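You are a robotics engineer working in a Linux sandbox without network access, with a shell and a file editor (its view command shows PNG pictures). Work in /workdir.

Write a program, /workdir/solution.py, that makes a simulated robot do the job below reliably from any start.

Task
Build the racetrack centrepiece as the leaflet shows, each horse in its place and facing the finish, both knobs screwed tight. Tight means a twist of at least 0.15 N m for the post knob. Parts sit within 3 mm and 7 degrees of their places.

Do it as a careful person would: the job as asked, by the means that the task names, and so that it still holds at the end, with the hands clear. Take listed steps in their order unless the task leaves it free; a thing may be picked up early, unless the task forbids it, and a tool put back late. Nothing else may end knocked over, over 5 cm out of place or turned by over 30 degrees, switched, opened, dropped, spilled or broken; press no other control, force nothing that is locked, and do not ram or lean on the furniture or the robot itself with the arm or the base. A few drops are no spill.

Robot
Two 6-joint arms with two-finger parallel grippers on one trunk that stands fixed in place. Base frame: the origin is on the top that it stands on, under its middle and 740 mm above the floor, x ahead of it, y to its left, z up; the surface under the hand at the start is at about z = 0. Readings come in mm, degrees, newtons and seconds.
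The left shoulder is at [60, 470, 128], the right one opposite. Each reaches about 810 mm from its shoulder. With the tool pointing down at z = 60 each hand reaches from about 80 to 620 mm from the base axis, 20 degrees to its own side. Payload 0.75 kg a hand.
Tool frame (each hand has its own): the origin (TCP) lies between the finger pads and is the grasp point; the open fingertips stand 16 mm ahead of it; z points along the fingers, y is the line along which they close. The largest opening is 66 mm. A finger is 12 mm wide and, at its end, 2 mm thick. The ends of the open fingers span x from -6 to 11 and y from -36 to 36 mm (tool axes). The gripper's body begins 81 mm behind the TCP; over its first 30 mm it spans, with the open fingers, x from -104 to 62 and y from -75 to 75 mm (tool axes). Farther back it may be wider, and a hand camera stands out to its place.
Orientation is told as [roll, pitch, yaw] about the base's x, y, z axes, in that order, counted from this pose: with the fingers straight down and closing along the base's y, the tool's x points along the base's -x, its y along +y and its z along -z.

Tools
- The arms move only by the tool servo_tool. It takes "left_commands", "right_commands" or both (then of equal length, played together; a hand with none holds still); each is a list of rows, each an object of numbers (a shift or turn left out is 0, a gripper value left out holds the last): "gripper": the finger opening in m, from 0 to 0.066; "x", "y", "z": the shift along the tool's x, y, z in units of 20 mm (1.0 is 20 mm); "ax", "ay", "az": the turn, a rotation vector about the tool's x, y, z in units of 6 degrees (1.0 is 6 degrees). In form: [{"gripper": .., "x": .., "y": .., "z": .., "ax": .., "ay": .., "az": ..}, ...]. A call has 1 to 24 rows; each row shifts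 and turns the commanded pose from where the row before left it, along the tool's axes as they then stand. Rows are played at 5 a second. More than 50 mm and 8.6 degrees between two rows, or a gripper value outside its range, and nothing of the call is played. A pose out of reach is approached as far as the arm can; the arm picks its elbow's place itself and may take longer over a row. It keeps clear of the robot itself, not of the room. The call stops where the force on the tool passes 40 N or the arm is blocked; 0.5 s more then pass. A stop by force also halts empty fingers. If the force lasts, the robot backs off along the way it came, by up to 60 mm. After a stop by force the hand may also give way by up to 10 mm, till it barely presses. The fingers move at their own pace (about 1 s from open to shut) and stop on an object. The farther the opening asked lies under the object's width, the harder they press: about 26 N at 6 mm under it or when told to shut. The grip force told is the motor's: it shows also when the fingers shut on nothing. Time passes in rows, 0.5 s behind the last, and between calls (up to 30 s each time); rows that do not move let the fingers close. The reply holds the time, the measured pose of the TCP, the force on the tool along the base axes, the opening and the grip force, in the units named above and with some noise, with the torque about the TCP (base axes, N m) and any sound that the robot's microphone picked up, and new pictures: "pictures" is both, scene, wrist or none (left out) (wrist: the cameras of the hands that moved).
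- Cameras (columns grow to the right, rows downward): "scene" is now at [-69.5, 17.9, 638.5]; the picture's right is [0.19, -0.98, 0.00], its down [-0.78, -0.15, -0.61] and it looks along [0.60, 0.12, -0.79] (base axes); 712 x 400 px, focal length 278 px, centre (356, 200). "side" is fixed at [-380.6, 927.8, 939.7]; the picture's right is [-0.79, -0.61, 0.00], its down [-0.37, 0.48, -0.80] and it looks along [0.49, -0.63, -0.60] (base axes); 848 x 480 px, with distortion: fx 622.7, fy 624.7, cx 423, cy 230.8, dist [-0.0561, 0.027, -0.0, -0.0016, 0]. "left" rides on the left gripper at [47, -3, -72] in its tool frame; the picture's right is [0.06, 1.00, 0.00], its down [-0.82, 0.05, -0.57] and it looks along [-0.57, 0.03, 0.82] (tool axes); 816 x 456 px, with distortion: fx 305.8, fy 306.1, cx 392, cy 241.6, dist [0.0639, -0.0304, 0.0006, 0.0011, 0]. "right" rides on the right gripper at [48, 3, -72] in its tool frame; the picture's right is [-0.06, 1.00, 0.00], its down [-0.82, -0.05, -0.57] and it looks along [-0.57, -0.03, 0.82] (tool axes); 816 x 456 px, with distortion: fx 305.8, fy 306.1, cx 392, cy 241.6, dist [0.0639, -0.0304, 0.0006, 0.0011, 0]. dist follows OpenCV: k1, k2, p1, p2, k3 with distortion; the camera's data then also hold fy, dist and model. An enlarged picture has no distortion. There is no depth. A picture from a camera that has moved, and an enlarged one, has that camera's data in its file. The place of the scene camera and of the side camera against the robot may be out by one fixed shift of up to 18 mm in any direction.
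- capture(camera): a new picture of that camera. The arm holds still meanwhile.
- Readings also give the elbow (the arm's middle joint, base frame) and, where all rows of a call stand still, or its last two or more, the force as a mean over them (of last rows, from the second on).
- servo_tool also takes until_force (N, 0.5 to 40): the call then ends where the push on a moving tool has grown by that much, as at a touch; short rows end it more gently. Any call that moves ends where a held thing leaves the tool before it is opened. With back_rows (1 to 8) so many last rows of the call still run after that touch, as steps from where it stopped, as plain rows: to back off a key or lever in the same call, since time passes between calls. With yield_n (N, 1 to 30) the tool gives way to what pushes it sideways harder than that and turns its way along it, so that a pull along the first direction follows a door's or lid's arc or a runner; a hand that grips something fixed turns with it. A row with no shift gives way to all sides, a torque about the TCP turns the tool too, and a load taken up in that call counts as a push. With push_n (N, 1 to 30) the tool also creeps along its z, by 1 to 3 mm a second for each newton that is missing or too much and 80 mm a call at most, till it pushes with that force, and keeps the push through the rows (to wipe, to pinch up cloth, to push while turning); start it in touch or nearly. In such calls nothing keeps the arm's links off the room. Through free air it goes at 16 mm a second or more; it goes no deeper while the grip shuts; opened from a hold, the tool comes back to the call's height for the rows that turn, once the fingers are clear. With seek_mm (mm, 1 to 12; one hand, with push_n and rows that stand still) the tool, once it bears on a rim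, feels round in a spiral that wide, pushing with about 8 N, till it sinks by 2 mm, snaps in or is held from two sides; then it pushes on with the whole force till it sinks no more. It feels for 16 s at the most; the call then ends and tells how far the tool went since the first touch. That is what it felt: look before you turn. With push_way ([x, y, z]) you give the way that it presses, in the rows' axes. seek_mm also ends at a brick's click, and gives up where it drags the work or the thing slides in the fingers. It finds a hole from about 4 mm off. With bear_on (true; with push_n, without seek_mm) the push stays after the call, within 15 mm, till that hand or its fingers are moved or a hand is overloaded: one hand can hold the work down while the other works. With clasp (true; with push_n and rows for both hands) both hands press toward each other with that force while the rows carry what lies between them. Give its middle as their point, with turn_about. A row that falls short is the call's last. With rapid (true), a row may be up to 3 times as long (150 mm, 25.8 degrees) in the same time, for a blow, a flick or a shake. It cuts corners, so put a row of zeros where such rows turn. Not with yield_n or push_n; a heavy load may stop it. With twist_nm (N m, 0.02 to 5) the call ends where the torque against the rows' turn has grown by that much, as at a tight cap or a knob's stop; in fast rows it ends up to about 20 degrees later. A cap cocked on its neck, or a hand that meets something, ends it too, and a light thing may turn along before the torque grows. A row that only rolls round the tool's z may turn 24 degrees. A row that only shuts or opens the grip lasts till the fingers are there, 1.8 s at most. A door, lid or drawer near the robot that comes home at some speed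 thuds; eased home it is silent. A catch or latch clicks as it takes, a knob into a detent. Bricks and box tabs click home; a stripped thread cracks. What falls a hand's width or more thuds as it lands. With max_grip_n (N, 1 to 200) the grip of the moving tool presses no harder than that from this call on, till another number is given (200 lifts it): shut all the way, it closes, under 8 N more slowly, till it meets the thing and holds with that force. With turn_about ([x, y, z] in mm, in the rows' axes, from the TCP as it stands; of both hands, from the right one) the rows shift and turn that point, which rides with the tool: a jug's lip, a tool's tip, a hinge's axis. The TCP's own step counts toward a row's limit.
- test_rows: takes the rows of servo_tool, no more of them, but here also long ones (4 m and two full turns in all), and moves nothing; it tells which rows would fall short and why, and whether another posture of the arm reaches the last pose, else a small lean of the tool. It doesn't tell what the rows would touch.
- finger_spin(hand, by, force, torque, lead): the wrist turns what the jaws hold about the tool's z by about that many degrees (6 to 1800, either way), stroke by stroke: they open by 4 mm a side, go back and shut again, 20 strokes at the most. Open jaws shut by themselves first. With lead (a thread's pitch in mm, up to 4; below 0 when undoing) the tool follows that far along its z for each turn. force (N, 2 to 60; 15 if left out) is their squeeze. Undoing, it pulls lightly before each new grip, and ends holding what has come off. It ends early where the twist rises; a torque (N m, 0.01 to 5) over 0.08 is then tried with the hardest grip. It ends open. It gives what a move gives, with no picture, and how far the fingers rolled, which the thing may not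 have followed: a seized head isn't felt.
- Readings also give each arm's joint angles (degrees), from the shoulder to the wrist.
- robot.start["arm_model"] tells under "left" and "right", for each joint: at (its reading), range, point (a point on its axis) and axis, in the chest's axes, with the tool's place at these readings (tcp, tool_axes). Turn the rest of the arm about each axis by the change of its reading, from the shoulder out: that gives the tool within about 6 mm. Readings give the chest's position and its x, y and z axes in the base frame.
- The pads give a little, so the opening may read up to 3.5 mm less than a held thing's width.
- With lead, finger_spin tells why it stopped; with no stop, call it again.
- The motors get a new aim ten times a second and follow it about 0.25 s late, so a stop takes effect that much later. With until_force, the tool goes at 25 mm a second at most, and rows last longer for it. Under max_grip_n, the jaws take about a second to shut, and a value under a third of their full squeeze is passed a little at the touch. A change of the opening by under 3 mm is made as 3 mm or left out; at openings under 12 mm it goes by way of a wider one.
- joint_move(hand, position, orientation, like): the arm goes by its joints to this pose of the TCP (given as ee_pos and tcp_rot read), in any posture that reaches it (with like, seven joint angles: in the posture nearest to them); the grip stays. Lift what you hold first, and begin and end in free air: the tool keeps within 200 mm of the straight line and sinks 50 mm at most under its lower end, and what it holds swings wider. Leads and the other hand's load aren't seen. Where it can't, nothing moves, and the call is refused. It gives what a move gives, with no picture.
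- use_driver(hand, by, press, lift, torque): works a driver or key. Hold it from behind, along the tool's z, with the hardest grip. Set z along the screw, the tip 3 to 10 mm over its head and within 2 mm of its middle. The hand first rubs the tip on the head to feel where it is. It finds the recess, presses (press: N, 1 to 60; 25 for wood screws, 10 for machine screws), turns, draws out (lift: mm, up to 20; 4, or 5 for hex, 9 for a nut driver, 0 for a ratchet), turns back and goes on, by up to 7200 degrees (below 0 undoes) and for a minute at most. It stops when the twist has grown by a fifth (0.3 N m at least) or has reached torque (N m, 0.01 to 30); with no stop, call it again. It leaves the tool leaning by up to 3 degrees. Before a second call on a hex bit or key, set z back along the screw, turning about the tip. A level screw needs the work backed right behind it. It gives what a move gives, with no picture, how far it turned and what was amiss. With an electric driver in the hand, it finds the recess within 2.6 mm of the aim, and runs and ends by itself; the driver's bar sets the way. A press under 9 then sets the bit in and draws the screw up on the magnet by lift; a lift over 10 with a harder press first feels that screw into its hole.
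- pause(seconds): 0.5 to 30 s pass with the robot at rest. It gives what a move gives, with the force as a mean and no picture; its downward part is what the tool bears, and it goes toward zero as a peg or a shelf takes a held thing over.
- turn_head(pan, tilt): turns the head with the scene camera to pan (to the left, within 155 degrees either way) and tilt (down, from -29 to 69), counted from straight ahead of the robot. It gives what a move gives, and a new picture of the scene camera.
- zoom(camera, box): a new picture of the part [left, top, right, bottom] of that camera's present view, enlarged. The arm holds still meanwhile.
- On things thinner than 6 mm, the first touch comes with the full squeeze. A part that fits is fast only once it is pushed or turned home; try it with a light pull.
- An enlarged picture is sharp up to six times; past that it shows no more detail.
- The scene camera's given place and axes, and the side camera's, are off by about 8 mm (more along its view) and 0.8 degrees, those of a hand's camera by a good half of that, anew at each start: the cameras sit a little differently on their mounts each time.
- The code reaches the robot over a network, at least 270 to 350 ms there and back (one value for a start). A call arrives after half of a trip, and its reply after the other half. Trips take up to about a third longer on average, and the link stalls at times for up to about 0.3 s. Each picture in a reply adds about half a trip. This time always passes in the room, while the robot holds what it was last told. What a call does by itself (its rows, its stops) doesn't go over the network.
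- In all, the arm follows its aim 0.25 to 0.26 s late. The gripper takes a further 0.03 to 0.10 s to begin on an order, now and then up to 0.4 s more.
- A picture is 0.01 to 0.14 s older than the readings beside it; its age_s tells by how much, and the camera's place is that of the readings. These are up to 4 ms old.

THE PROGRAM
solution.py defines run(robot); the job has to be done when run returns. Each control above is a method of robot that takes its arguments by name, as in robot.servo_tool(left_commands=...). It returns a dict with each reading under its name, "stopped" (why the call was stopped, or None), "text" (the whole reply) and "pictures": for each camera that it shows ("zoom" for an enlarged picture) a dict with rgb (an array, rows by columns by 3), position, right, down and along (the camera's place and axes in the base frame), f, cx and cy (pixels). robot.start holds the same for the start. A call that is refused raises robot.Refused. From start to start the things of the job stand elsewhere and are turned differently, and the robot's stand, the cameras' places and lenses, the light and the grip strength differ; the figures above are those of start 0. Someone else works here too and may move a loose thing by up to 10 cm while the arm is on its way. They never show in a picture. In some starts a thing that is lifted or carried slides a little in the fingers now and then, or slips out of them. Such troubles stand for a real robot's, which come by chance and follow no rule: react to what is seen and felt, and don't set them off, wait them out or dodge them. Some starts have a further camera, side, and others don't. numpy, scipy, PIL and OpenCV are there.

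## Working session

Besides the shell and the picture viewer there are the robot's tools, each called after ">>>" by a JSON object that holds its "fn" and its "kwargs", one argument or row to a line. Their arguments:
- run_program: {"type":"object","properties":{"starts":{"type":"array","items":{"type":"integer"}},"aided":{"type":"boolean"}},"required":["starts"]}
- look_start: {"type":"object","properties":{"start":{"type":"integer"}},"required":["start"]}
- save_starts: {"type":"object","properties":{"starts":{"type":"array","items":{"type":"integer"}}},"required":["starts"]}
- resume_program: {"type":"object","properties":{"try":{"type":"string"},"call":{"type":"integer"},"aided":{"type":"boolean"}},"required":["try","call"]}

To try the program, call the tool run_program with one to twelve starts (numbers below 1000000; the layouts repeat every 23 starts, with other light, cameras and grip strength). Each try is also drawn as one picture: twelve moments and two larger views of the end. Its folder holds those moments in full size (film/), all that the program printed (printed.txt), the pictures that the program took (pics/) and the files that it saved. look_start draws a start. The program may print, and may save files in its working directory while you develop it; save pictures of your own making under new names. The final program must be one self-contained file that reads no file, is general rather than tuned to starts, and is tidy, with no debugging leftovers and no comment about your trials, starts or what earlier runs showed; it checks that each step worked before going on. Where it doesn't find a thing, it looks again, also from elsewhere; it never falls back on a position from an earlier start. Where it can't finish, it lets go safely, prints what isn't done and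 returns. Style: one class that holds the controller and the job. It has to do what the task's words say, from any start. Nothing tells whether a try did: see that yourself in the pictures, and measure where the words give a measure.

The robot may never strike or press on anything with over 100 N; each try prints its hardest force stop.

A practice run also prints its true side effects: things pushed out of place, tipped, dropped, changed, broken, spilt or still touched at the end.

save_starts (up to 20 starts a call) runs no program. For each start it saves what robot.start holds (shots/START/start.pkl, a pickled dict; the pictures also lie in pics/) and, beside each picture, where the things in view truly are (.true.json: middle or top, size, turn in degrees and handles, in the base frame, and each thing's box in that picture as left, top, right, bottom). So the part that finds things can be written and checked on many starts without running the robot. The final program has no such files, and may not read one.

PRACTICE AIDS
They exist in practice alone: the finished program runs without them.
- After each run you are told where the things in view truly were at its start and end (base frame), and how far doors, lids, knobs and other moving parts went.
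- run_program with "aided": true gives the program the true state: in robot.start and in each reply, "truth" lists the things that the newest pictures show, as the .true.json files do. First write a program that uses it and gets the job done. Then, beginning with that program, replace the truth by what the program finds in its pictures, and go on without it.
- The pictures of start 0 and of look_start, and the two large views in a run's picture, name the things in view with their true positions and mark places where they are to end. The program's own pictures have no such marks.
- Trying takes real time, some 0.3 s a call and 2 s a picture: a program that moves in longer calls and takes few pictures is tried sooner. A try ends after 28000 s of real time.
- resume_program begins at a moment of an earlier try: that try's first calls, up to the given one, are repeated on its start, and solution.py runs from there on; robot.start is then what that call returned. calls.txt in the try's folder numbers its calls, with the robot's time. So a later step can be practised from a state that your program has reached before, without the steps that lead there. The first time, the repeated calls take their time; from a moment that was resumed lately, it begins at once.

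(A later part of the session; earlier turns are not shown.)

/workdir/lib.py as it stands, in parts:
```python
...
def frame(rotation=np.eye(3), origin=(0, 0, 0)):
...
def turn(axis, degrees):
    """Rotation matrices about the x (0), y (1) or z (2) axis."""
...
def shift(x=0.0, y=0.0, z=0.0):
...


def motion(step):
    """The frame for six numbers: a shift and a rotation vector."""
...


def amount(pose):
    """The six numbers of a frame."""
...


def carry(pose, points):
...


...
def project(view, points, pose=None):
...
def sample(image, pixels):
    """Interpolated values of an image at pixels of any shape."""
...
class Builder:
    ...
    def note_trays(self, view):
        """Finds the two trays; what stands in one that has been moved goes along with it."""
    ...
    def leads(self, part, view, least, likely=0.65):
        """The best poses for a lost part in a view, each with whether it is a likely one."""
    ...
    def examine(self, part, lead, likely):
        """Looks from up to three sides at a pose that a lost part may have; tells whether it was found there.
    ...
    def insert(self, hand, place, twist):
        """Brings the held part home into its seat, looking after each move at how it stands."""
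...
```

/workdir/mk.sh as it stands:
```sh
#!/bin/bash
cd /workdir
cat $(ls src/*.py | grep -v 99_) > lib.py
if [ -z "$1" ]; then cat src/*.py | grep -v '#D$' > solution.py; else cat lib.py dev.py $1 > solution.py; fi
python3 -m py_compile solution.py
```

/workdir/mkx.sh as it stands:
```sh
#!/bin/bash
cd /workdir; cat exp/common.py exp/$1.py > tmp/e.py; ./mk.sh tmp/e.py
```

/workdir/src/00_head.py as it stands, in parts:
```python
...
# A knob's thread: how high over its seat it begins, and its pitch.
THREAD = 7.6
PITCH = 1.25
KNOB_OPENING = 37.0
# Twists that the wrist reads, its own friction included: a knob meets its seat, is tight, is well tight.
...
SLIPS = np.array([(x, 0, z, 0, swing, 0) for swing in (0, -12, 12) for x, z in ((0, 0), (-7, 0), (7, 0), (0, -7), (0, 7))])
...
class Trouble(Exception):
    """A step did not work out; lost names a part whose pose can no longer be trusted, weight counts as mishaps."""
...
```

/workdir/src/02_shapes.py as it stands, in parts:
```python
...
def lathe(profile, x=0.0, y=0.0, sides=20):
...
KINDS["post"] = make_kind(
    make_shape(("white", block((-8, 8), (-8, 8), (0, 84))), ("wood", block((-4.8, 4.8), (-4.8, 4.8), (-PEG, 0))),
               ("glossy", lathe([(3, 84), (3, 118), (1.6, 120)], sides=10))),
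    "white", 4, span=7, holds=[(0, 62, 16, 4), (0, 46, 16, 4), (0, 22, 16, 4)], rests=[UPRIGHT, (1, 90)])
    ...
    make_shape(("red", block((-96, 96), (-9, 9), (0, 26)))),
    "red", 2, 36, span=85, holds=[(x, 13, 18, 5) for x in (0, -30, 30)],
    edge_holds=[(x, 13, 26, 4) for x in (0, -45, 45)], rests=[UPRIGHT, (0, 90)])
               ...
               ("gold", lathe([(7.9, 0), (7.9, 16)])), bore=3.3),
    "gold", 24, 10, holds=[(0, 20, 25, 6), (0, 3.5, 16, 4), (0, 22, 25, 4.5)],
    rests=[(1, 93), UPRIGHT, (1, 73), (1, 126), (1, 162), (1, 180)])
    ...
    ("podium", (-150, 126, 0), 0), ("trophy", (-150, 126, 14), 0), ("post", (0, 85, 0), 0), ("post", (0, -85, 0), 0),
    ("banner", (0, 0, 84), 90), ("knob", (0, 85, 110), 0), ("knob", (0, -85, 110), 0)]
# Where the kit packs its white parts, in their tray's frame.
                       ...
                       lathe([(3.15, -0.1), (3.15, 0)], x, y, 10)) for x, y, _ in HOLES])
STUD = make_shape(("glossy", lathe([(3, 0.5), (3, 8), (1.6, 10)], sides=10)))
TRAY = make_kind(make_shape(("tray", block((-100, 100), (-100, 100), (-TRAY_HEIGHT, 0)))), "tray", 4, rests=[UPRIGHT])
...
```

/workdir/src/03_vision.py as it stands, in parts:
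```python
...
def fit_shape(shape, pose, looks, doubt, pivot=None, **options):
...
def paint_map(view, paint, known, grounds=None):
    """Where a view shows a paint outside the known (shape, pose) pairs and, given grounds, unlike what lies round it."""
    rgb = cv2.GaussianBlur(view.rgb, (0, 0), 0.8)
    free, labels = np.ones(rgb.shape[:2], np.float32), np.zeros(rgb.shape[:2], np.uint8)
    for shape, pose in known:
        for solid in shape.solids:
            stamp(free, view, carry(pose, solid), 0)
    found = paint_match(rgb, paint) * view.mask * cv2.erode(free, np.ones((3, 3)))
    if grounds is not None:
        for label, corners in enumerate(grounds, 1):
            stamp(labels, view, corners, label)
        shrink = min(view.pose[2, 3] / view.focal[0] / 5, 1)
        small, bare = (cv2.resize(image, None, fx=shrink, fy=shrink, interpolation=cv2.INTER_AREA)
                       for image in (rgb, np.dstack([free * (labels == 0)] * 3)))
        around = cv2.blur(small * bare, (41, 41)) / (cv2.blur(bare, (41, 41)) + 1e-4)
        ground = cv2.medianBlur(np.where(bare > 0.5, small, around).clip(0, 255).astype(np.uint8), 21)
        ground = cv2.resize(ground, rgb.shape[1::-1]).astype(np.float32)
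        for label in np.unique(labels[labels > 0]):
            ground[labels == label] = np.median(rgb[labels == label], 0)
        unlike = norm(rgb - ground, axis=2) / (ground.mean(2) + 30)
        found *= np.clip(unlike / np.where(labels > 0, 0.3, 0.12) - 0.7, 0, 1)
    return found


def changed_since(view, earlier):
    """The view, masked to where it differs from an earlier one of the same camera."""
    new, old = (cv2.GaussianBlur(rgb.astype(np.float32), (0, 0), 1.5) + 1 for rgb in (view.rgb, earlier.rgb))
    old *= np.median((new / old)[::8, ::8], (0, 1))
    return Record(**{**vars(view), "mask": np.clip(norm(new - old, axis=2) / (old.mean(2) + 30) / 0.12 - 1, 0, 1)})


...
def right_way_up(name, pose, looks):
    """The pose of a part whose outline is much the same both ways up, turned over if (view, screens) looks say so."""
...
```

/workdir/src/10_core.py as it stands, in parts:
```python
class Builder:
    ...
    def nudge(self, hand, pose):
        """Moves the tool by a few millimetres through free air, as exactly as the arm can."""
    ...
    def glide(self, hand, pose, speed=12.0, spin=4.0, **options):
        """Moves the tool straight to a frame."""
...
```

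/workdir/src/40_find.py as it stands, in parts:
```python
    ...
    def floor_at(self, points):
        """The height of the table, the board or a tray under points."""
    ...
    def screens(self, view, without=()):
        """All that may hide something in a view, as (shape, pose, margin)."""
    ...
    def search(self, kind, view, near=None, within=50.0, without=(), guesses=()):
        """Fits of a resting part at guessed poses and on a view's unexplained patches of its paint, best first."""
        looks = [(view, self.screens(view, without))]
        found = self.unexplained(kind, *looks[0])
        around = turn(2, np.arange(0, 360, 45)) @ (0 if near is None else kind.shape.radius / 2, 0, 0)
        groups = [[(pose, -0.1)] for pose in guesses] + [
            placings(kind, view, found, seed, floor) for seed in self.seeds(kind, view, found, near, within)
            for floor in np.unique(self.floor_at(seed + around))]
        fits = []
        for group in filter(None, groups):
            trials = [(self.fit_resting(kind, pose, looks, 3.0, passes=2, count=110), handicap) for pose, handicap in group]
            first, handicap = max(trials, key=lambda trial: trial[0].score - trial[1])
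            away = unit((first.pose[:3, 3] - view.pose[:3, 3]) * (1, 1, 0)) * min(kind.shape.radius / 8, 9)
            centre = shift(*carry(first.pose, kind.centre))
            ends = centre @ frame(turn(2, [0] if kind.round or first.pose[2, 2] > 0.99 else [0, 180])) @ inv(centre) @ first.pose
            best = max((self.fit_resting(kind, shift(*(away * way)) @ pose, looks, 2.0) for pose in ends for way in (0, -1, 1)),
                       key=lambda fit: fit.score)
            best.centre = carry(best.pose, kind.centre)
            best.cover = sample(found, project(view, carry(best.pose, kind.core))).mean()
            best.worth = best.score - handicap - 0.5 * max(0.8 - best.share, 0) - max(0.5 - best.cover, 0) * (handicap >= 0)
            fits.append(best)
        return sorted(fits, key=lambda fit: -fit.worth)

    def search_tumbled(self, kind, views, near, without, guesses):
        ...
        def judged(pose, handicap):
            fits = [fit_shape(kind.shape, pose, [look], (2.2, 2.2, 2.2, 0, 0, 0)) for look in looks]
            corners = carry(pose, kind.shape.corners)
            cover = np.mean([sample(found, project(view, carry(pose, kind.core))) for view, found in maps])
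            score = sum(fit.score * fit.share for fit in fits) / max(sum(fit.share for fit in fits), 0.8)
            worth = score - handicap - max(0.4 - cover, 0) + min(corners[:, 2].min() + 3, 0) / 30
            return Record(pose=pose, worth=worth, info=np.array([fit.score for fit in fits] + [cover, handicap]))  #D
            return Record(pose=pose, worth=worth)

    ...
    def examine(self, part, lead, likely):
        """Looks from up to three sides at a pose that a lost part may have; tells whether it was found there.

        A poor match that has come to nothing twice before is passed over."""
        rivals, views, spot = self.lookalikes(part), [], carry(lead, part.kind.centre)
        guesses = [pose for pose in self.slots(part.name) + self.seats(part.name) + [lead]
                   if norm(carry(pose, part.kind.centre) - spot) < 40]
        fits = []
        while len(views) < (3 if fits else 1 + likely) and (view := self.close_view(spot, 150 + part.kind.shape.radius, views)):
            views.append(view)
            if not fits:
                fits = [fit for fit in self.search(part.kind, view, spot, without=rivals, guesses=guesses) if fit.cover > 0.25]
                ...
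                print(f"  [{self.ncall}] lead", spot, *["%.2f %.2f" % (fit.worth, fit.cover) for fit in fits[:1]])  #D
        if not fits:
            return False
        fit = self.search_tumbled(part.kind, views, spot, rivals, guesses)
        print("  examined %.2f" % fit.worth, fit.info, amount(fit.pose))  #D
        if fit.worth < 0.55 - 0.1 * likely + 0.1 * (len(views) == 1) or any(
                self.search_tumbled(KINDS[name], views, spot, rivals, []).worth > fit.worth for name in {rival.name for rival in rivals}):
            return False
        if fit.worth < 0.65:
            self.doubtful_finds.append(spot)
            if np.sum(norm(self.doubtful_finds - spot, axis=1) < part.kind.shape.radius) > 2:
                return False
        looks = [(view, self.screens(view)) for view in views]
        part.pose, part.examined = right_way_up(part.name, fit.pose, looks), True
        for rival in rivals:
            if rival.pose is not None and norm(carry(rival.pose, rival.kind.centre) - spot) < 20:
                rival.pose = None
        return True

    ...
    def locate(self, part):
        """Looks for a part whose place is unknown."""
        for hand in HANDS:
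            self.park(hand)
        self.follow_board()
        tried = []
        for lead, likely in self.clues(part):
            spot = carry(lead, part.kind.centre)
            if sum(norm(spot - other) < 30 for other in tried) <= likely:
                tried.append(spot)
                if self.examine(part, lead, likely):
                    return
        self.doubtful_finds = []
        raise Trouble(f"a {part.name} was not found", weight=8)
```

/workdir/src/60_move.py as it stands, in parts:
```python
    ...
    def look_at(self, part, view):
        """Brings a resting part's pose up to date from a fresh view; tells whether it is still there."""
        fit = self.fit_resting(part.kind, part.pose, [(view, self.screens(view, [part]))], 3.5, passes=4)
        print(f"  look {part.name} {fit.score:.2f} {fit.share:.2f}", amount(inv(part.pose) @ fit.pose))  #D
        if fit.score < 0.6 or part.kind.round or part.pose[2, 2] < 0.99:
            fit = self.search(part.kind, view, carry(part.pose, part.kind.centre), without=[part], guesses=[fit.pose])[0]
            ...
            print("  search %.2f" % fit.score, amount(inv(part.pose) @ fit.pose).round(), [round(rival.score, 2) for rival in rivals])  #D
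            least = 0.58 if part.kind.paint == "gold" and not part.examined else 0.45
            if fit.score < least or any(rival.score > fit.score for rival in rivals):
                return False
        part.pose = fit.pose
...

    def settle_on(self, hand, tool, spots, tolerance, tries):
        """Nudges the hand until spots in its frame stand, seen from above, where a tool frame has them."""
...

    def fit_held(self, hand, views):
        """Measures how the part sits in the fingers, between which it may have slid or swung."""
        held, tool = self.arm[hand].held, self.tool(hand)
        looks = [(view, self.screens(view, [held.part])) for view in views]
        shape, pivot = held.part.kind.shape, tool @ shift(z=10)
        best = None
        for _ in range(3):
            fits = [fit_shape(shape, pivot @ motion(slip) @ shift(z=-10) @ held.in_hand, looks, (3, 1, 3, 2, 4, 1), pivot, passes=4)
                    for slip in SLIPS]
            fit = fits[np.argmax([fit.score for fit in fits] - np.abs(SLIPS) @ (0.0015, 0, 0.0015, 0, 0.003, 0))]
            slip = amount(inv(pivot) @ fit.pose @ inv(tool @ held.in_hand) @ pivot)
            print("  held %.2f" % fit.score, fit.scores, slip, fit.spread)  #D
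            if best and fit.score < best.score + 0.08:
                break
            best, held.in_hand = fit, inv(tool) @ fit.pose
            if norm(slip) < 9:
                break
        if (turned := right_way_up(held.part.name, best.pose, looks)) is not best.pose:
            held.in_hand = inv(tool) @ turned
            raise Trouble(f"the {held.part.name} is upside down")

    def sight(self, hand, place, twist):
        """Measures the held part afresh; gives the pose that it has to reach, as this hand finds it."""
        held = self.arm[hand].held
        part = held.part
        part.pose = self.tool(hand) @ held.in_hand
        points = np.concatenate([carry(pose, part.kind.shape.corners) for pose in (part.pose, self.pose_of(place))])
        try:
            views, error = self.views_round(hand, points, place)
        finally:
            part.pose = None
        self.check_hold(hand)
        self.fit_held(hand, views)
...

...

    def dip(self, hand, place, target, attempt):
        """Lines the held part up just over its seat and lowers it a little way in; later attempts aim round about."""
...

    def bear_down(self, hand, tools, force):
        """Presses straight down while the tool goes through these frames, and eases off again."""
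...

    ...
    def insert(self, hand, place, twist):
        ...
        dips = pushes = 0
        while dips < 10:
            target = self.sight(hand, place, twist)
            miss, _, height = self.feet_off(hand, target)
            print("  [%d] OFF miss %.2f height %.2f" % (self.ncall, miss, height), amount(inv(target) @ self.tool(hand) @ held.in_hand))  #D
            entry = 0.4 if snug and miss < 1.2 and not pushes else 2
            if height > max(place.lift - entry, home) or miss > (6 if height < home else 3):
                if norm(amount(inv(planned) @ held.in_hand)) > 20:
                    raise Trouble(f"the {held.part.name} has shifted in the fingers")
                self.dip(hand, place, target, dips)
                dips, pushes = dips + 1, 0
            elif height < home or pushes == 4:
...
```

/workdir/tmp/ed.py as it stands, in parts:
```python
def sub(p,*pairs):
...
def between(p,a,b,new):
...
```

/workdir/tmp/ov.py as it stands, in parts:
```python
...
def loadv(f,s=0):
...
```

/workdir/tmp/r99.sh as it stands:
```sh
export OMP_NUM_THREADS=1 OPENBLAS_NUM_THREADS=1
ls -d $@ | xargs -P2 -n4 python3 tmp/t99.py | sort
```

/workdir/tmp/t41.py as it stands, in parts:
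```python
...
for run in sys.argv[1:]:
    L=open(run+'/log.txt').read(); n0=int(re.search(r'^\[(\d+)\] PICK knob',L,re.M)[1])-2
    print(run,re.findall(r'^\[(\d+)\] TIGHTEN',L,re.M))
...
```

```bash
cd /workdir && cat > tmp/e1.py <<'EOF'
from ed import *
sub('src/02_shapes.py',('(-8, 8), (0, 84))','(-8, 8), (0, 85))'),('lathe([(3, 84), (3, 118)','lathe([(3, 85), (3, 118)'),
 ('("banner", (0, 0, 84), 90), ("knob", (0, 85, 110), 0), ("knob", (0, -85, 110), 0)','("banner", (0, 0, 85), 90), ("knob", (0, 85, 111), 0), ("knob", (0, -85, 111), 0)'),
 ('"gold", 24, 10, holds=[(0, 20','"gold", 24, 9, holds=[(0, 20'),('"red", 2, 36, span','"red", 2, 35, span'),
 ('lathe([(3, 0.5), (3, 8), (1.6, 10)]','lathe([(3, 0.5), (3, 7), (1.6, 9)]'))
sub('src/00_head.py',('THREAD = 7.6\nPITCH = 1.25\n','''THREAD = 6.6
PITCH = 1.0
# How high over its seat the banner meets the studs' plain shanks, which are thicker than their threads.
SHANK = 26.0
'''))
p='src/60_move.py'
between(p,'    def dip(self','    def bear_down(','''    def dip(self, hand, target, ledge, attempt):
        """Lines the held part up just over a height where it may catch and lowers it past; later attempts aim round about."""
        held = self.arm[hand].held
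        aside = turn(2, 137.5 * attempt) @ (0.3 * np.sqrt(max(attempt - 1, 0)), 0, 0)
        above = shift(*aside[:2], ledge + 2.5) @ target @ inv(held.in_hand)
        if norm(amount(inv(self.tool(hand)) @ above)) > 16:
            self.glide(hand, shift(z=5) @ above, speed=8)
        self.nudge(hand, above)
        tolerance = {"post": 0.5, "knob": 0.5, "banner": 0.7}.get(held.part.name, 0.9)
        self.settle_on(hand, above, carry(held.in_hand, held.part.kind.feet), tolerance, 3)
        self.glide(hand, shift(z=-7) @ above, speed=3.5, rest=1)
        print("  dip", (self.tool(hand) @ held.in_hand - target)[:3, 3], self.reading[hand + "_force"])  #D

''')
sub(p,('''        while dips < 10:
            target = self.sight(hand, place, twist)
            miss, _, height''','''        while dips < 12:
            target = self.sight(hand, place, twist)
            miss, lowest, height'''),
('''            if height > max(place.lift - entry, home) or miss > (6 if height < home else 3):
''','''            outside = height > max(place.lift - entry, home) or miss > (6 if height < home else 3)
            if outside or held.part.name == "banner" and height > SHANK - 1.5:
'''),
('''                self.dip(hand, place, target, dips)
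''','''                if outside and lowest < place.lift + 2:
                    self.glide(hand, shift(z=place.lift + 4 - lowest) @ self.tool(hand), speed=6)
                self.dip(hand, target, place.lift if outside else SHANK, dips)
'''),
('''            least = 0.58 if part.kind.paint == "gold" and not part.examined else 0.45
''','''            least = {"gold": 0.45 if part.examined else 0.58, "white": 0.33}.get(part.kind.paint, 0.45)
'''))
between(p,'    def fit_held(','    def sight(','''    def fit_held(self, hand, views):
        """Measures how the part sits in the fingers, between which it may have slid or swung."""
        held, tool = self.arm[hand].held, self.tool(hand)
        looks = [(view, self.screens(view, [held.part])) for view in views]
        shape, pivot = held.part.kind.shape, tool @ shift(z=10)

        def best_fit(starts, handicaps=0.0):
            fits = [fit_shape(shape, pose, looks, (3, 1, 3, 2, 4, 1), pivot, passes=4) for pose in starts]
            return fits[np.argmax(np.array([fit.score for fit in fits]) - handicaps)]

        best = Record(pose=tool @ held.in_hand, score=-1.0)
        for _ in range(3):
            fit = best_fit(pivot @ motion(SLIPS) @ inv(pivot) @ best.pose, np.abs(SLIPS) @ (0.0015, 0, 0.0015, 0, 0.003, 0))
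            slip = amount(inv(pivot) @ fit.pose @ inv(best.pose) @ pivot)
            print("  held %.2f" % fit.score, fit.scores, slip, fit.spread)  #D
            if fit.score > best.score + 0.08:
                best = fit
            if best is not fit or norm(slip) < 9:
                break
        if best.score < 0.62 and not held.part.kind.round:
            size = np.ptp(shape.corners, axis=0)
            slides = np.outer(np.arange(-0.5, 0.51, 8 / size.max()), size * (size == size.max()))
            fit = best_fit(best.pose @ frame(origin=slides))
            print("  slide %.2f" % fit.score, fit.scores, amount(inv(best.pose) @ fit.pose))  #D
            if fit.score > best.score + 0.2:
                best = fit
        pose = right_way_up(held.part.name, best.pose, looks)
        held.in_hand = inv(tool) @ pose
        if pose is not best.pose:
            raise Trouble(f"the {held.part.name} is upside down")

''')
p='src/40_find.py'
sub(p,('''            best.cover = sample(found, project(view, carry(best.pose, kind.core))).mean()
''','''            best.cover = coverage(kind, best.pose, view, found)
'''),
('''            corners = carry(pose, kind.shape.corners)
            cover = np.mean([sample(found, project(view, carry(pose, kind.core))) for view, found in maps])
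''','''            corners, core = carry(pose, kind.shape.corners), carry(pose, kind.core)
            cover = np.mean([coverage(kind, pose, view, found) for view, found in maps])
            buried = np.mean(core[:, 2] < self.floor_at(core) - 2)
'''),
('worth = score - handicap - max(0.4 - cover, 0) + min(','worth = score - handicap - max(0.4 - cover, 0) - buried / 2 + min('),
('''        if fit.worth < 0.65:
            self.doubtful_finds.append(spot)
            if np.sum(norm(self.doubtful_finds - spot, axis=1) < part.kind.shape.radius) > 2:
                return False
''','''        self.finds.append(spot)
        if np.sum(norm(self.finds - spot, axis=1) < part.kind.shape.radius) > (2 if fit.worth < 0.65 else 6):
            return False
'''),
('A poor match that has come to nothing twice before is passed over.','A match that has come to nothing several times before is passed over, a poor one sooner.'),
('        self.doubtful_finds = []\n','        self.finds = []\n'))
sub('src/10_core.py',('self.doubtful_finds','self.finds'))
sub('src/03_vision.py',('''def changed_since(''','''def coverage(kind, pose, view, found):
    """How much of a part a paint map shows; the shaded sides of an upright white one are taken on trust."""
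    return sample(found, project(view, carry(pose, kind.core))).mean() + 0.3 * (kind.paint == "white" and pose[2, 2] > 0.99)


def changed_since('''),
('''        found *= np.clip(unlike / np.where(labels > 0, 0.3, 0.12) - 0.7, 0, 1)
''','''        if paint == "white":
            tints = [np.ptp(colours, axis=2) / (colours.max(2) + 1.0) + 0.01 for colours in (rgb, ground)]
            unlike = np.maximum(unlike, (0.8 - tints[0] / tints[1]) * (labels > 0))
        found *= np.clip(unlike / np.where(labels > 0, 0.3, 0.12) - 0.7, 0, 1)
'''))
EOF
python3 tmp/e1.py && ./mkx.sh e9 && rm -f tmp/a.png && python3 tmp/t76.py 033_start35:490-519:post:306,438,60:6 033_start35:626-634:post:290,-84,20:2; cat tmp/r61.sh; sed -n 1,60p tmp/t61.py; for s in 18 38 41; do grep -B3 -A14 "trophy is not where" runs/033_start$s/log.txt | grep -E "PICK|look|search" | cut -c1-120; grep -m1 -A60 "trophy is not where" runs/033_start$s/log.txt | grep -m1 PICK; done
```

```text
export OMP_NUM_THREADS=1 OPENBLAS_NUM_THREADS=1; rm -f tmp/ex_*.png
(python3 tmp/t61.py "$1" 0 > tmp/o1.txt 2>&1 &  python3 tmp/t61.py "$1" 1 > tmp/o2.txt 2>&1; wait); cat tmp/o1.txt tmp/o2.txt | sort | tr "\n" "|"
python3 -c "
import sys,glob; sys.path.insert(0,'tmp')
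from ov import *
mont([cv2.imread(f) for f in sorted(glob.glob('tmp/ex_*.png'))],'tmp/a.png',4)"
# replay all logged examinations
import sys,glob,time,re; sys.path.insert(0,'tmp')
from ov import *
np.set_printoptions(precision=2,suppress=True,linewidth=200)
def cases(pat):
    out=[]
    for f in sorted(glob.glob(f'runs/{pat}/log.txt')):
        run=f.split('/')[1]; leads=[]
        for l in open(f):
            m=re.search(r'LOCATE (.*) t ',l)
            if m: name=m[1]
            m=re.search(r'\[(\d+)\] lead \[(.*?)\]( \S+ \S+ \[(.*?)\])?',l)
            if m: leads.append((int(m[1]),np.array(m[2].split(),float),None if not m[4] else np.array(m[4].split(),float)))
            m=re.search(r'examined (\S+) \[(.*?)\]',l)
            if m and leads:
                n=len(m[2].split())-2; L=leads[-n:]
                out.append((run,name,[x[0] for x in L],L[0][2],float(m[1])))
    return out
if __name__=='__main__':
  C=pickle.load(open(sys.argv[1],'rb')) if sys.argv[1].endswith('pkl') else cases(sys.argv[1]); k=int(sys.argv[2])
  for i,(run,name,calls,spot,old) in list(enumerate(C))[k::2]:
    vs=[]
    for n in calls:
        b,v=loadv(glob.glob(f'runs/{run}/v/{n:04d}_*.pkl')[0]); vs.append(v)
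    part=next(p for p in b.parts if p.name==name and p.pose is None)
    t=time.time(); fit=b.search_tumbled(part.kind,vs,spot,b.lookalikes(part),[p for p in b.slots(name) if norm(p[:3,3]-spot)<40])
    print('%02d'%i,run[-2:],name[:5],calls[0],'%.2f>%.2f'%(old,fit.worth),'c%.2f'%fit.info[-2],'t%.0f'%angle_between(fit.pose[:3,2],(0,0,1)))
    im=np.zeros((150,450,3),np.uint8)
    for j,v in enumerate(vs):
        try: d=draw(v,[(part.kind.shape,fit.pose,(255,0,255))],size=(150,150),count=50,gain=1.2,pad=20); im[:d.shape[0],150*j:150*j+d.shape[1]]=d[:150,:150]
        except Exception: pass
    cv2.putText(im,'%d %s %.2f'%(i,name,fit.worth),(3,12),0,.45,(0,255,255)); cv2.imwrite('tmp/ex_%02d.png'%i,im)
[486] PICK trophy left slant 4 width 26 skew 0 cost 0.1 at [618.7  398.98  -1.17] t 656.7
  look trophy 0.63 1.00 [-0.1  -0.58 -1.93  0.    0.    0.  ]
  search 0.69 [ 1. -1. -4.  0.  0.  0.] [np.float64(0.7)]
[515] PICK trophy left slant 4 width 26 skew 0 cost 0.1 at [617.16 398.54  -1.25] t 702.8
[429] PICK trophy left slant 0 width 26 skew 0 cost 0.0 at [254.29 590.58  -1.57] t 673.7
  look trophy 0.58 1.00 [-1.6  -2.33 -1.39  0.    0.    0.  ]
  search 0.65 [-1. -2. -3.  0.  0.  0.] [np.float64(0.65)]
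[459] PICK trophy left slant 0 width 26 skew 0 cost 0.1 at [252.79 588.47  -2.97] t 720.6
[449] PICK trophy left slant 4 width 26 skew 0 cost 0.1 at [618.35 399.48  -1.09] t 617.7
  look trophy 0.47 1.00 [-1.43 -0.12 -1.63  0.    0.    0.  ]
  search 0.54 [-1. -0. -4.  0.  0.  0.] [np.float64(0.73)]
[478] PICK trophy left slant 4 width 26 skew 0 cost 0.1 at [617.73 398.8   -1.76] t 662.5
```

View /workdir/tmp/a.png

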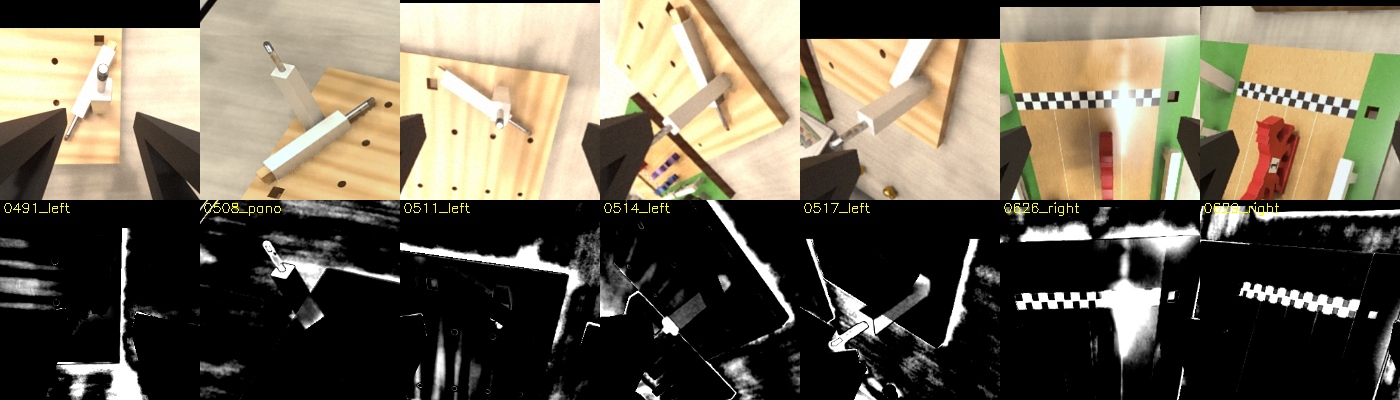

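```bash
cd /workdir && cat > tmp/t114.py <<'EOF'
import sys,glob,re,os,io,contextlib; sys.path.insert(0,'tmp')
from ov import *
np.set_printoptions(precision=1,suppress=True,linewidth=200)
# wrist-only in-hand fits of long parts: when is a slide tried / taken
n=tried=0; gains=[]
for d in sys.argv[1:]:
    for f in sorted(glob.glob(d+'/v/*_[lr]*.pkl')):
        b,v=loadv(f); hand=f.split('_')[-1][:-4]; held=b.arm[hand].held
        if not held or held.part.kind.round: continue
        o=io.StringIO(); before=held.in_hand; n+=1; msg=''
        with contextlib.redirect_stdout(o):
            try: b.fit_held(hand,[v])
            except Trouble as t: msg=str(t)
        L=o.getvalue().split('\n'); S=[l for l in L if 'slide' in l]
        if S or msg:
            tried+=1; h=max(float(l.split()[1]) for l in L if 'held' in l); s=float(S[0].split()[1]) if S else 0; gains.append(s-h)
            if s>h+0.1 or msg: print(f[5:-4],held.part.name,h,s,amount(inv(before)@held.in_hand),msg)
print(n,tried,np.round(100*np.sort(gains)))
EOF
export OMP_NUM_THREADS=1 OPENBLAS_NUM_THREADS=1
time (python3 tmp/t114.py runs/033_start{12,14,17,18,22,35} > tmp/o1.txt 2>&1 & python3 tmp/t114.py runs/033_start{36,37,38,39,41,45} > tmp/o2.txt 2>&1; wait); cat tmp/o1.txt tmp/o2.txt
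```

```text
033_start12/v/0578_right banner 0.41 0.95 [-80.5   1.4   0.7  -0.1  -0.7  -0.8] 
033_start12/v/0582_right banner 0.43 0.94 [-81.6  -0.2   2.1  -0.6   1.1  -0. ] 
033_start12/v/0587_right banner 0.45 0.94 [-73.   -0.8   3.8   0.1   3.2   0.6] 
033_start12/v/0600_right banner 0.4 0.93 [-69.6   0.5   0.4   0.    0.4  -0.3] 
322 5 [ 0. 49. 51. 53. 54.]
339 0 []
real	1m47.752s
user	3m27.178s
sys	0m1.905s
```

```bash
cd /workdir && cat > tmp/t115.py <<'EOF'
import sys,glob,re,os,time; sys.path.insert(0,'tmp')
from ov import *
np.set_printoptions(precision=2,suppress=True,linewidth=200)
# replay: run:N:name -> leads in a pano, or examination starting at wrist view N (optional :x,y,z lead)
for a in sys.argv[1:]:
    r,n,name,*P=a.split(':'); F=[f for f in sorted(glob.glob(f'runs/{r}/v/*.pkl')) if int(os.path.basename(f)[:4])>=int(n)][:3]
    b,v=loadv(F[0]); b.finds=[]; part=next(p for p in b.parts if p.name==name and p.pose is None); print(a)
    if 'pano' in F[0]: b.note_trays(v); b.leads(part,v,0.2); continue
    vs=[loadv(f)[1] for f in F if '_z' not in f]; b.close_view=lambda *a: vs.pop(0) if vs else None
    lead=shift(*(np.array(eval(P[0]))-part.kind.centre)) if P else part.last
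    print(b.examine(part,lead,True))
EOF
python3 tmp/t115.py 033_start35:508:post 033_start35:511:post 033_start35:531:post:221,-78,63 033_start35:603:post 033_start35:626:post:303,-84,27 032_start17:539:post; time bash tmp/r99.sh runs/033* | cut -c1-200
```

```text
033_start35:508:post
  tray [ 0.13 -2.58  0.    0.    0.   -0.01]
  tray [-1.05 -0.06  0.    0.    0.    0.28]
  leads 0.77/0.56 [307. 437.  62.] 0.49/0.81 [-101.  348.   55.] 0.33/1.00 [-44. 629.   7.]
033_start35:511:post
  [511] lead [306.77 436.17  60.85] 0.61 0.31
  examined 0.60 [0.53 0.65 0.6  0.52 0.  ] [306.74 437.12  17.85  -0.    -0.   -94.68]
True
033_start35:531:post:221,-78,63
  [531] lead [210.11 -74.79  63.18] 0.48 1.27
  examined 0.32 [0.28 0.35 0.32 0.61 0.  ] [225.24 -83.52  28.8    0.53  90.    -0.53]
False
033_start35:603:post
  tray [ -7.84 -24.45   0.     0.     0.    -7.57]
  tray [-0.01  2.35  0.    0.    0.   -0.02]
  leads 0.45/0.85 [-101.  333.   54.] 0.33/1.00 [-44. 629.   7.] 0.33/0.64 [276. -71.  63.]
033_start35:626:post:303,-84,27
  [626] lead [302.42 -96.23  26.71] 0.38 0.56
  examined 0.35 [0.2  0.39 0.51 0.54 0.  ] [ 347.58  -76.19   27.84 -126.66    1.35  126.66]
False
032_start17:539:post
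  tray [ 0.09 -0.18  0.    0.    0.   -0.06]
  tray [ 28.66  42.72   0.     0.     0.   -14.29]
  leads 0.70/0.57 [441. 381.  62.] 0.36/0.48 [ 540. -213.    7.] 0.35/0.64 [193. -66.  64.]
033_12 32s 17 leaflet [ 0. -0.  0.] lost [] new []
033_14 29s 17 leaflet [-0.  0. -0.] lost [] new []
033_17 29s 17 leaflet [ 0. -0.  0.] lost [] new []
033_18 30s 17 leaflet [-0. -0. -0.] lost [] new []
033_22 27s 17 leaflet [-0.  0. -0.] lost [] new []
033_35 31s 17 leaflet [-0.  0. -0.] lost [] new []
033_36 28s 17 leaflet [-0. -0. -0.] lost [] new []
033_37 25s 17 leaflet [-0.  0. -0.] lost [] new []
033_38 26s 17 leaflet [-0.  0. -0.] lost [] new []
033_39 26s 15 leaflet [ 0. -0.  0.] lost [] new []
033_41 30s 17 leaflet [-0.  0.  0.] lost [] new []
033_45 27s 17 leaflet [0. 0. 0.] lost [] new []
real	3m42.998s
user	5m27.515s
sys	0m15.596s
```

```bash
cd /workdir && grep -A1 "CHECKPOINT survey" runs/033_start39/log.txt; grep -E "LOCATE|lead|examined" runs/033_start39/log.txt | cut -c1-150; python3 tmp/t112.py post 033 | cut -c1-250; for s in 12 14 17 18 22 36 37 38 39 41 45; do echo "$s $(bash tmp/dl.sh runs/033_start$s | grep -E 'knob' | sed -E 's/\[[0-9]+\] //g; s/PICK knob/P/g; s/MOVE/M/g; s/ \[[^]]*\]//g' | tr '\n' '|' | cut -c1-330)"; done
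```

```text
CHECKPOINT survey call 40 t 85.2
['podium', 'banner']
[367] LOCATE podium t 549.2
  leads 0.33/0.89 [647. 265.  21.] 0.29/0.96 [ 710. -509.   17.] 0.22/0.79 [ 682. -326.   21.]
  [370] lead [642.   262.48  21.16] 0.28 0.59
  examined 0.30 [0.41 0.2  0.94 0.  ] [ 656.31  204.56   19.38  126.46    1.79 -126.46]
  [379] lead [ 704.02 -504.22   17.09] 0.25 0.59
  examined 0.30 [0.36 1.   0.06] [ 724.95 -544.45   30.67 -147.68  -17.57   97.68]
  [382] lead [ 683.9  -330.48   20.67] 0.33 0.51
  examined 0.19 [0.17 0.23 0.18 0.57 0.  ] [ 675.72 -353.03   10.24    0.      0.      0.  ]
  leads
  leads
  leads 0.58/0.84 [-161.  140.   18.] 0.56/0.98 [-158.  100.   17.] 0.51/0.69 [-174.  202.   22.]
  [407] lead [-161.54  146.93   17.4 ] 0.48 0.32
  examined 0.33 [0.51 0.4  0.22 0.36 0.  ] [-171.64  165.76   10.44  -22.92   26.85   78.62]
  [419] lead [-169.59  103.47   16.35] 0.50 0.84
  examined 0.31 [0.32 0.17 0.44 0.44 0.  ] [-168.62   99.09   18.22   -4.94   89.9     4.94]
  [428] lead [-174.27  201.27   21.21] 0.48 0.48
  examined 0.34 [0.48 0.15 0.39 0.42 0.  ] [-177.81  200.5    19.67   -3.99   89.94    3.99]
  leads 0.73/0.96 [  62. -182.   21.] 0.47/0.66 [-165.  178.   18.] 0.43/0.81 [-159.  108.   17.]
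  [441] lead [  62.05 -181.84   20.58]
  [446] lead [  61.74 -181.23   20.69] 1.01 0.98
  examined 0.82 [0.65 0.91 0.89 0.66 0.  ] [  57.94 -182.86    9.98    0.      0.      0.  ]
[584] LOCATE post t 965.8
  leads 0.66/0.97 [ 220. -237.    7.] 0.35/0.53 [-111. -333.   54.] 0.28/0.54 [ 672. -392.    8.]
  leads 0.66/0.97 [ 220. -237.    7.]
  [587] lead [ 209.92 -226.6    26.34] 0.61 0.92
  examined 0.72 [0.71 0.84 0.8  0.93 0.06] [ 188.81 -188.88   29.35   91.03   21.8    23.13]
[634] LOCATE banner t 1055.0
  leads 0.44/0.88 [ 583. -317.   14.]
  [637] lead [ 558.61 -313.36   12.68] 0.67 0.86
  examined 0.75 [0.57 0.9  0.77 0.91 0.  ] [ 568.73 -313.92   -1.7     0.      0.    168.67]
33_12 L h22(1.3,-0.4) h0 Lh R h25(0.1,-0.0) h11(0.1,-0.1) h6(-0.4,0.4) P(-1,-0) h1
33_14 L h23(0.5,-1.6) h5(0.1,0.7) P(-0,-2) h0 L h22(0.3,-2.3) h5(0.5,-0.2) P(-0,-2) h1
33_17 L h23(0.3,-0.4) h6(-0.4,-0.4) P(0,-1) h1 R h23(-0.5,1.0) h6(0.3,-0.1) P(1,-0) h1 L h24(-0.2,-0.2) h8(-0.3,-0.4) P(-1,0) h1
33_18 L h23(1.4,0.8) h7(0.0,-0.1) P(0,-1) h0 L h21(-2.6,-1.7) h11(0.5,-1.2) h6(-0.1,-0.0) P(0,-1) h1
33_22 L h24(0.3,-0.1) h4(0.5,0.5) P(-0,-1) h1 R h28(-1.7,-2.6) h7(-0.5,0.1) P(1,-0) h1 L h21(1.2,1.1) h10(-0.2,0.5) h5(0.6,0.5) P(-0,-1) h1
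33_35 ! Lh R h23(-0.9,-0.1) h6(-0.3,-0.3) P(-0,-0) h1 ! ! ! ! !
33_36 L h21(0.8,0.3) h6(0.2,0.5) P(-0,-1) h1 R h22(-0.0,-0.9) h11(-0.3,0.4) h6(-0.3,0.3) P(2,0) h1 p h1 p h1 p h1 L h21(-2.3,-0.5) h11(-0.1,-1.0) h11(-0.7,-0.6) h5(-0.4,0.5) P(
33_37 L h23(2.5,-3.5) h10(-0.7,-0.3) h4(-0.0,0.3) P(0,-0) h0 L h24(-2.5,-1.4) h5(0.4,-0.1) P(-0,0) h0
33_38 L h23(1.3,1.4) h6(-0.5,-0.5) P(-0,-1) h1 L h22(0.0,-0.9) h10(0.2,0.3) h11(-0.5,1.3) h5(0.8,0.3) P(-0,-1) h1
33_39 L h24(1.8,-0.6) h12(0.2,-1.8) h11(0.2,-0.7) h6(0.1,-0.3) P(1,-2) h1 L ! R h26(-2.8,2.2) h6(-0.8,0.5) P(1,0) h1
33_41 L h24(2.5,1.3) h3(-0.5,0.1) P(-0,-3) h1 L h24(-2.2,-0.5) h4(0.5,-0.1) P(1,-1) h1
33_45 L h23(1.5,0.1) h10(-0.0,0.3) h11(-0.8,-0.6) h10(-0.1,0.3) h11(-1.2,-0.6) h11(-0.3,1.3) h11(-0.3,0.1) h6(0.5,0.7) P(-0,-1) h0 R h30(-2.4,-1.1) h7(-0.4,-0.2) P(-1,-0) h2 p 
12 P L s3 w16 c10 | M L c11 handover | M R c4|P R s0 w25 c.4 | M R c1 goal|P L s23 w16 c14 | M L c12 handover | M R c4|P R s0 w25 c.2 | M R c.7 goal|
14 P L s19 w16 c18 | M L c15 handover | M R c10|P R s8 w25 c6 | M R c5 goal|P L s34 w16 skew -12 c17 | M L c9 handover | M R c4|P R s0 w25 c.1 | M R c.4 goal|
17 P L s12 w16 c9 | M L c9 handover | M R c4|P R s0 w25 c.1 | M R c1 goal|P L s3 w16 c9 | M L c11 handover | REFUSED joint_move it found no way there; nothing moved | REFUSED joint_move it found no way there; nothing moved | M R c4|P R s0 w25 c.1 | M R c1 goal|
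18 P L s12 w16 c19 | M L c19 handover | REFUSED joint_move it found no way there; nothing moved | M R c13|P R s15 w25 c9 | M R c9 goal|P L s12 w16 c9 | M L c9 handover | M R c4|P R s0 w25 c.2 | M R c.7 goal|
22 P L s12 w16 c10 | M L c10 handover | M R c4|P R s0 w25 c.5 | M R c1 goal|P L s3 w16 c11|P L s3 w16 c10 | M L c10 handover | M R c4|P R s0 w25 c.1 | M R c.7 goal|
36 P L s3 w16 c10 | M L c9 handover | M R c4|P R s0 w25 c.2 | M R c.5 goal|P L s48 w25 c11 | M L c7|P R s0 w25 c.1 | M R c1 goal|
37 P L s19 w16 c18 | M L c15 handover | M R c10|P R s8 w25 c6 | M R c5 goal|P L s34 w16 skew -12 c17 | M L c9 handover | M R c4|P R s0 w25 c.1 | M R c1 goal|
38 P L s48 w25 c17 | M L c13|P R s8 w25 c6 | M R c5 goal|P L s33 w25 c16 | M L c9|P R s0 w25 c.1 | M R c.9 goal|
39 P L s12 w16 c9 | M L c10 handover | M R c4|P R s0 w25 c.1 | M R c.8 goal|P L s12 w16 c9 | M L c10 handover | M R c4|P R s0 w25 c.1 | M R c.5 goal|
41 P L s12 w16 c19 | M L c19 handover | M R c13|P R s15 w25 c9 | M R c9 goal|P L s12 w16 c9 | M L c9 handover | M R c4|P R s0 w25 c.2 | M R c.8 goal|
45 P L s3 w16 c10 | M L c11 handover | M R c4|P R s0 w25 c.5 | M R c1 goal|P L s3 w16 c11|P L s3 w16 c10 | M L c10 handover | M R c4|P R s0 w25 c.1 | M R c.8 goal|
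```

```bash
cd /workdir && ./mkx.sh e9
```

```text
(no output)
```

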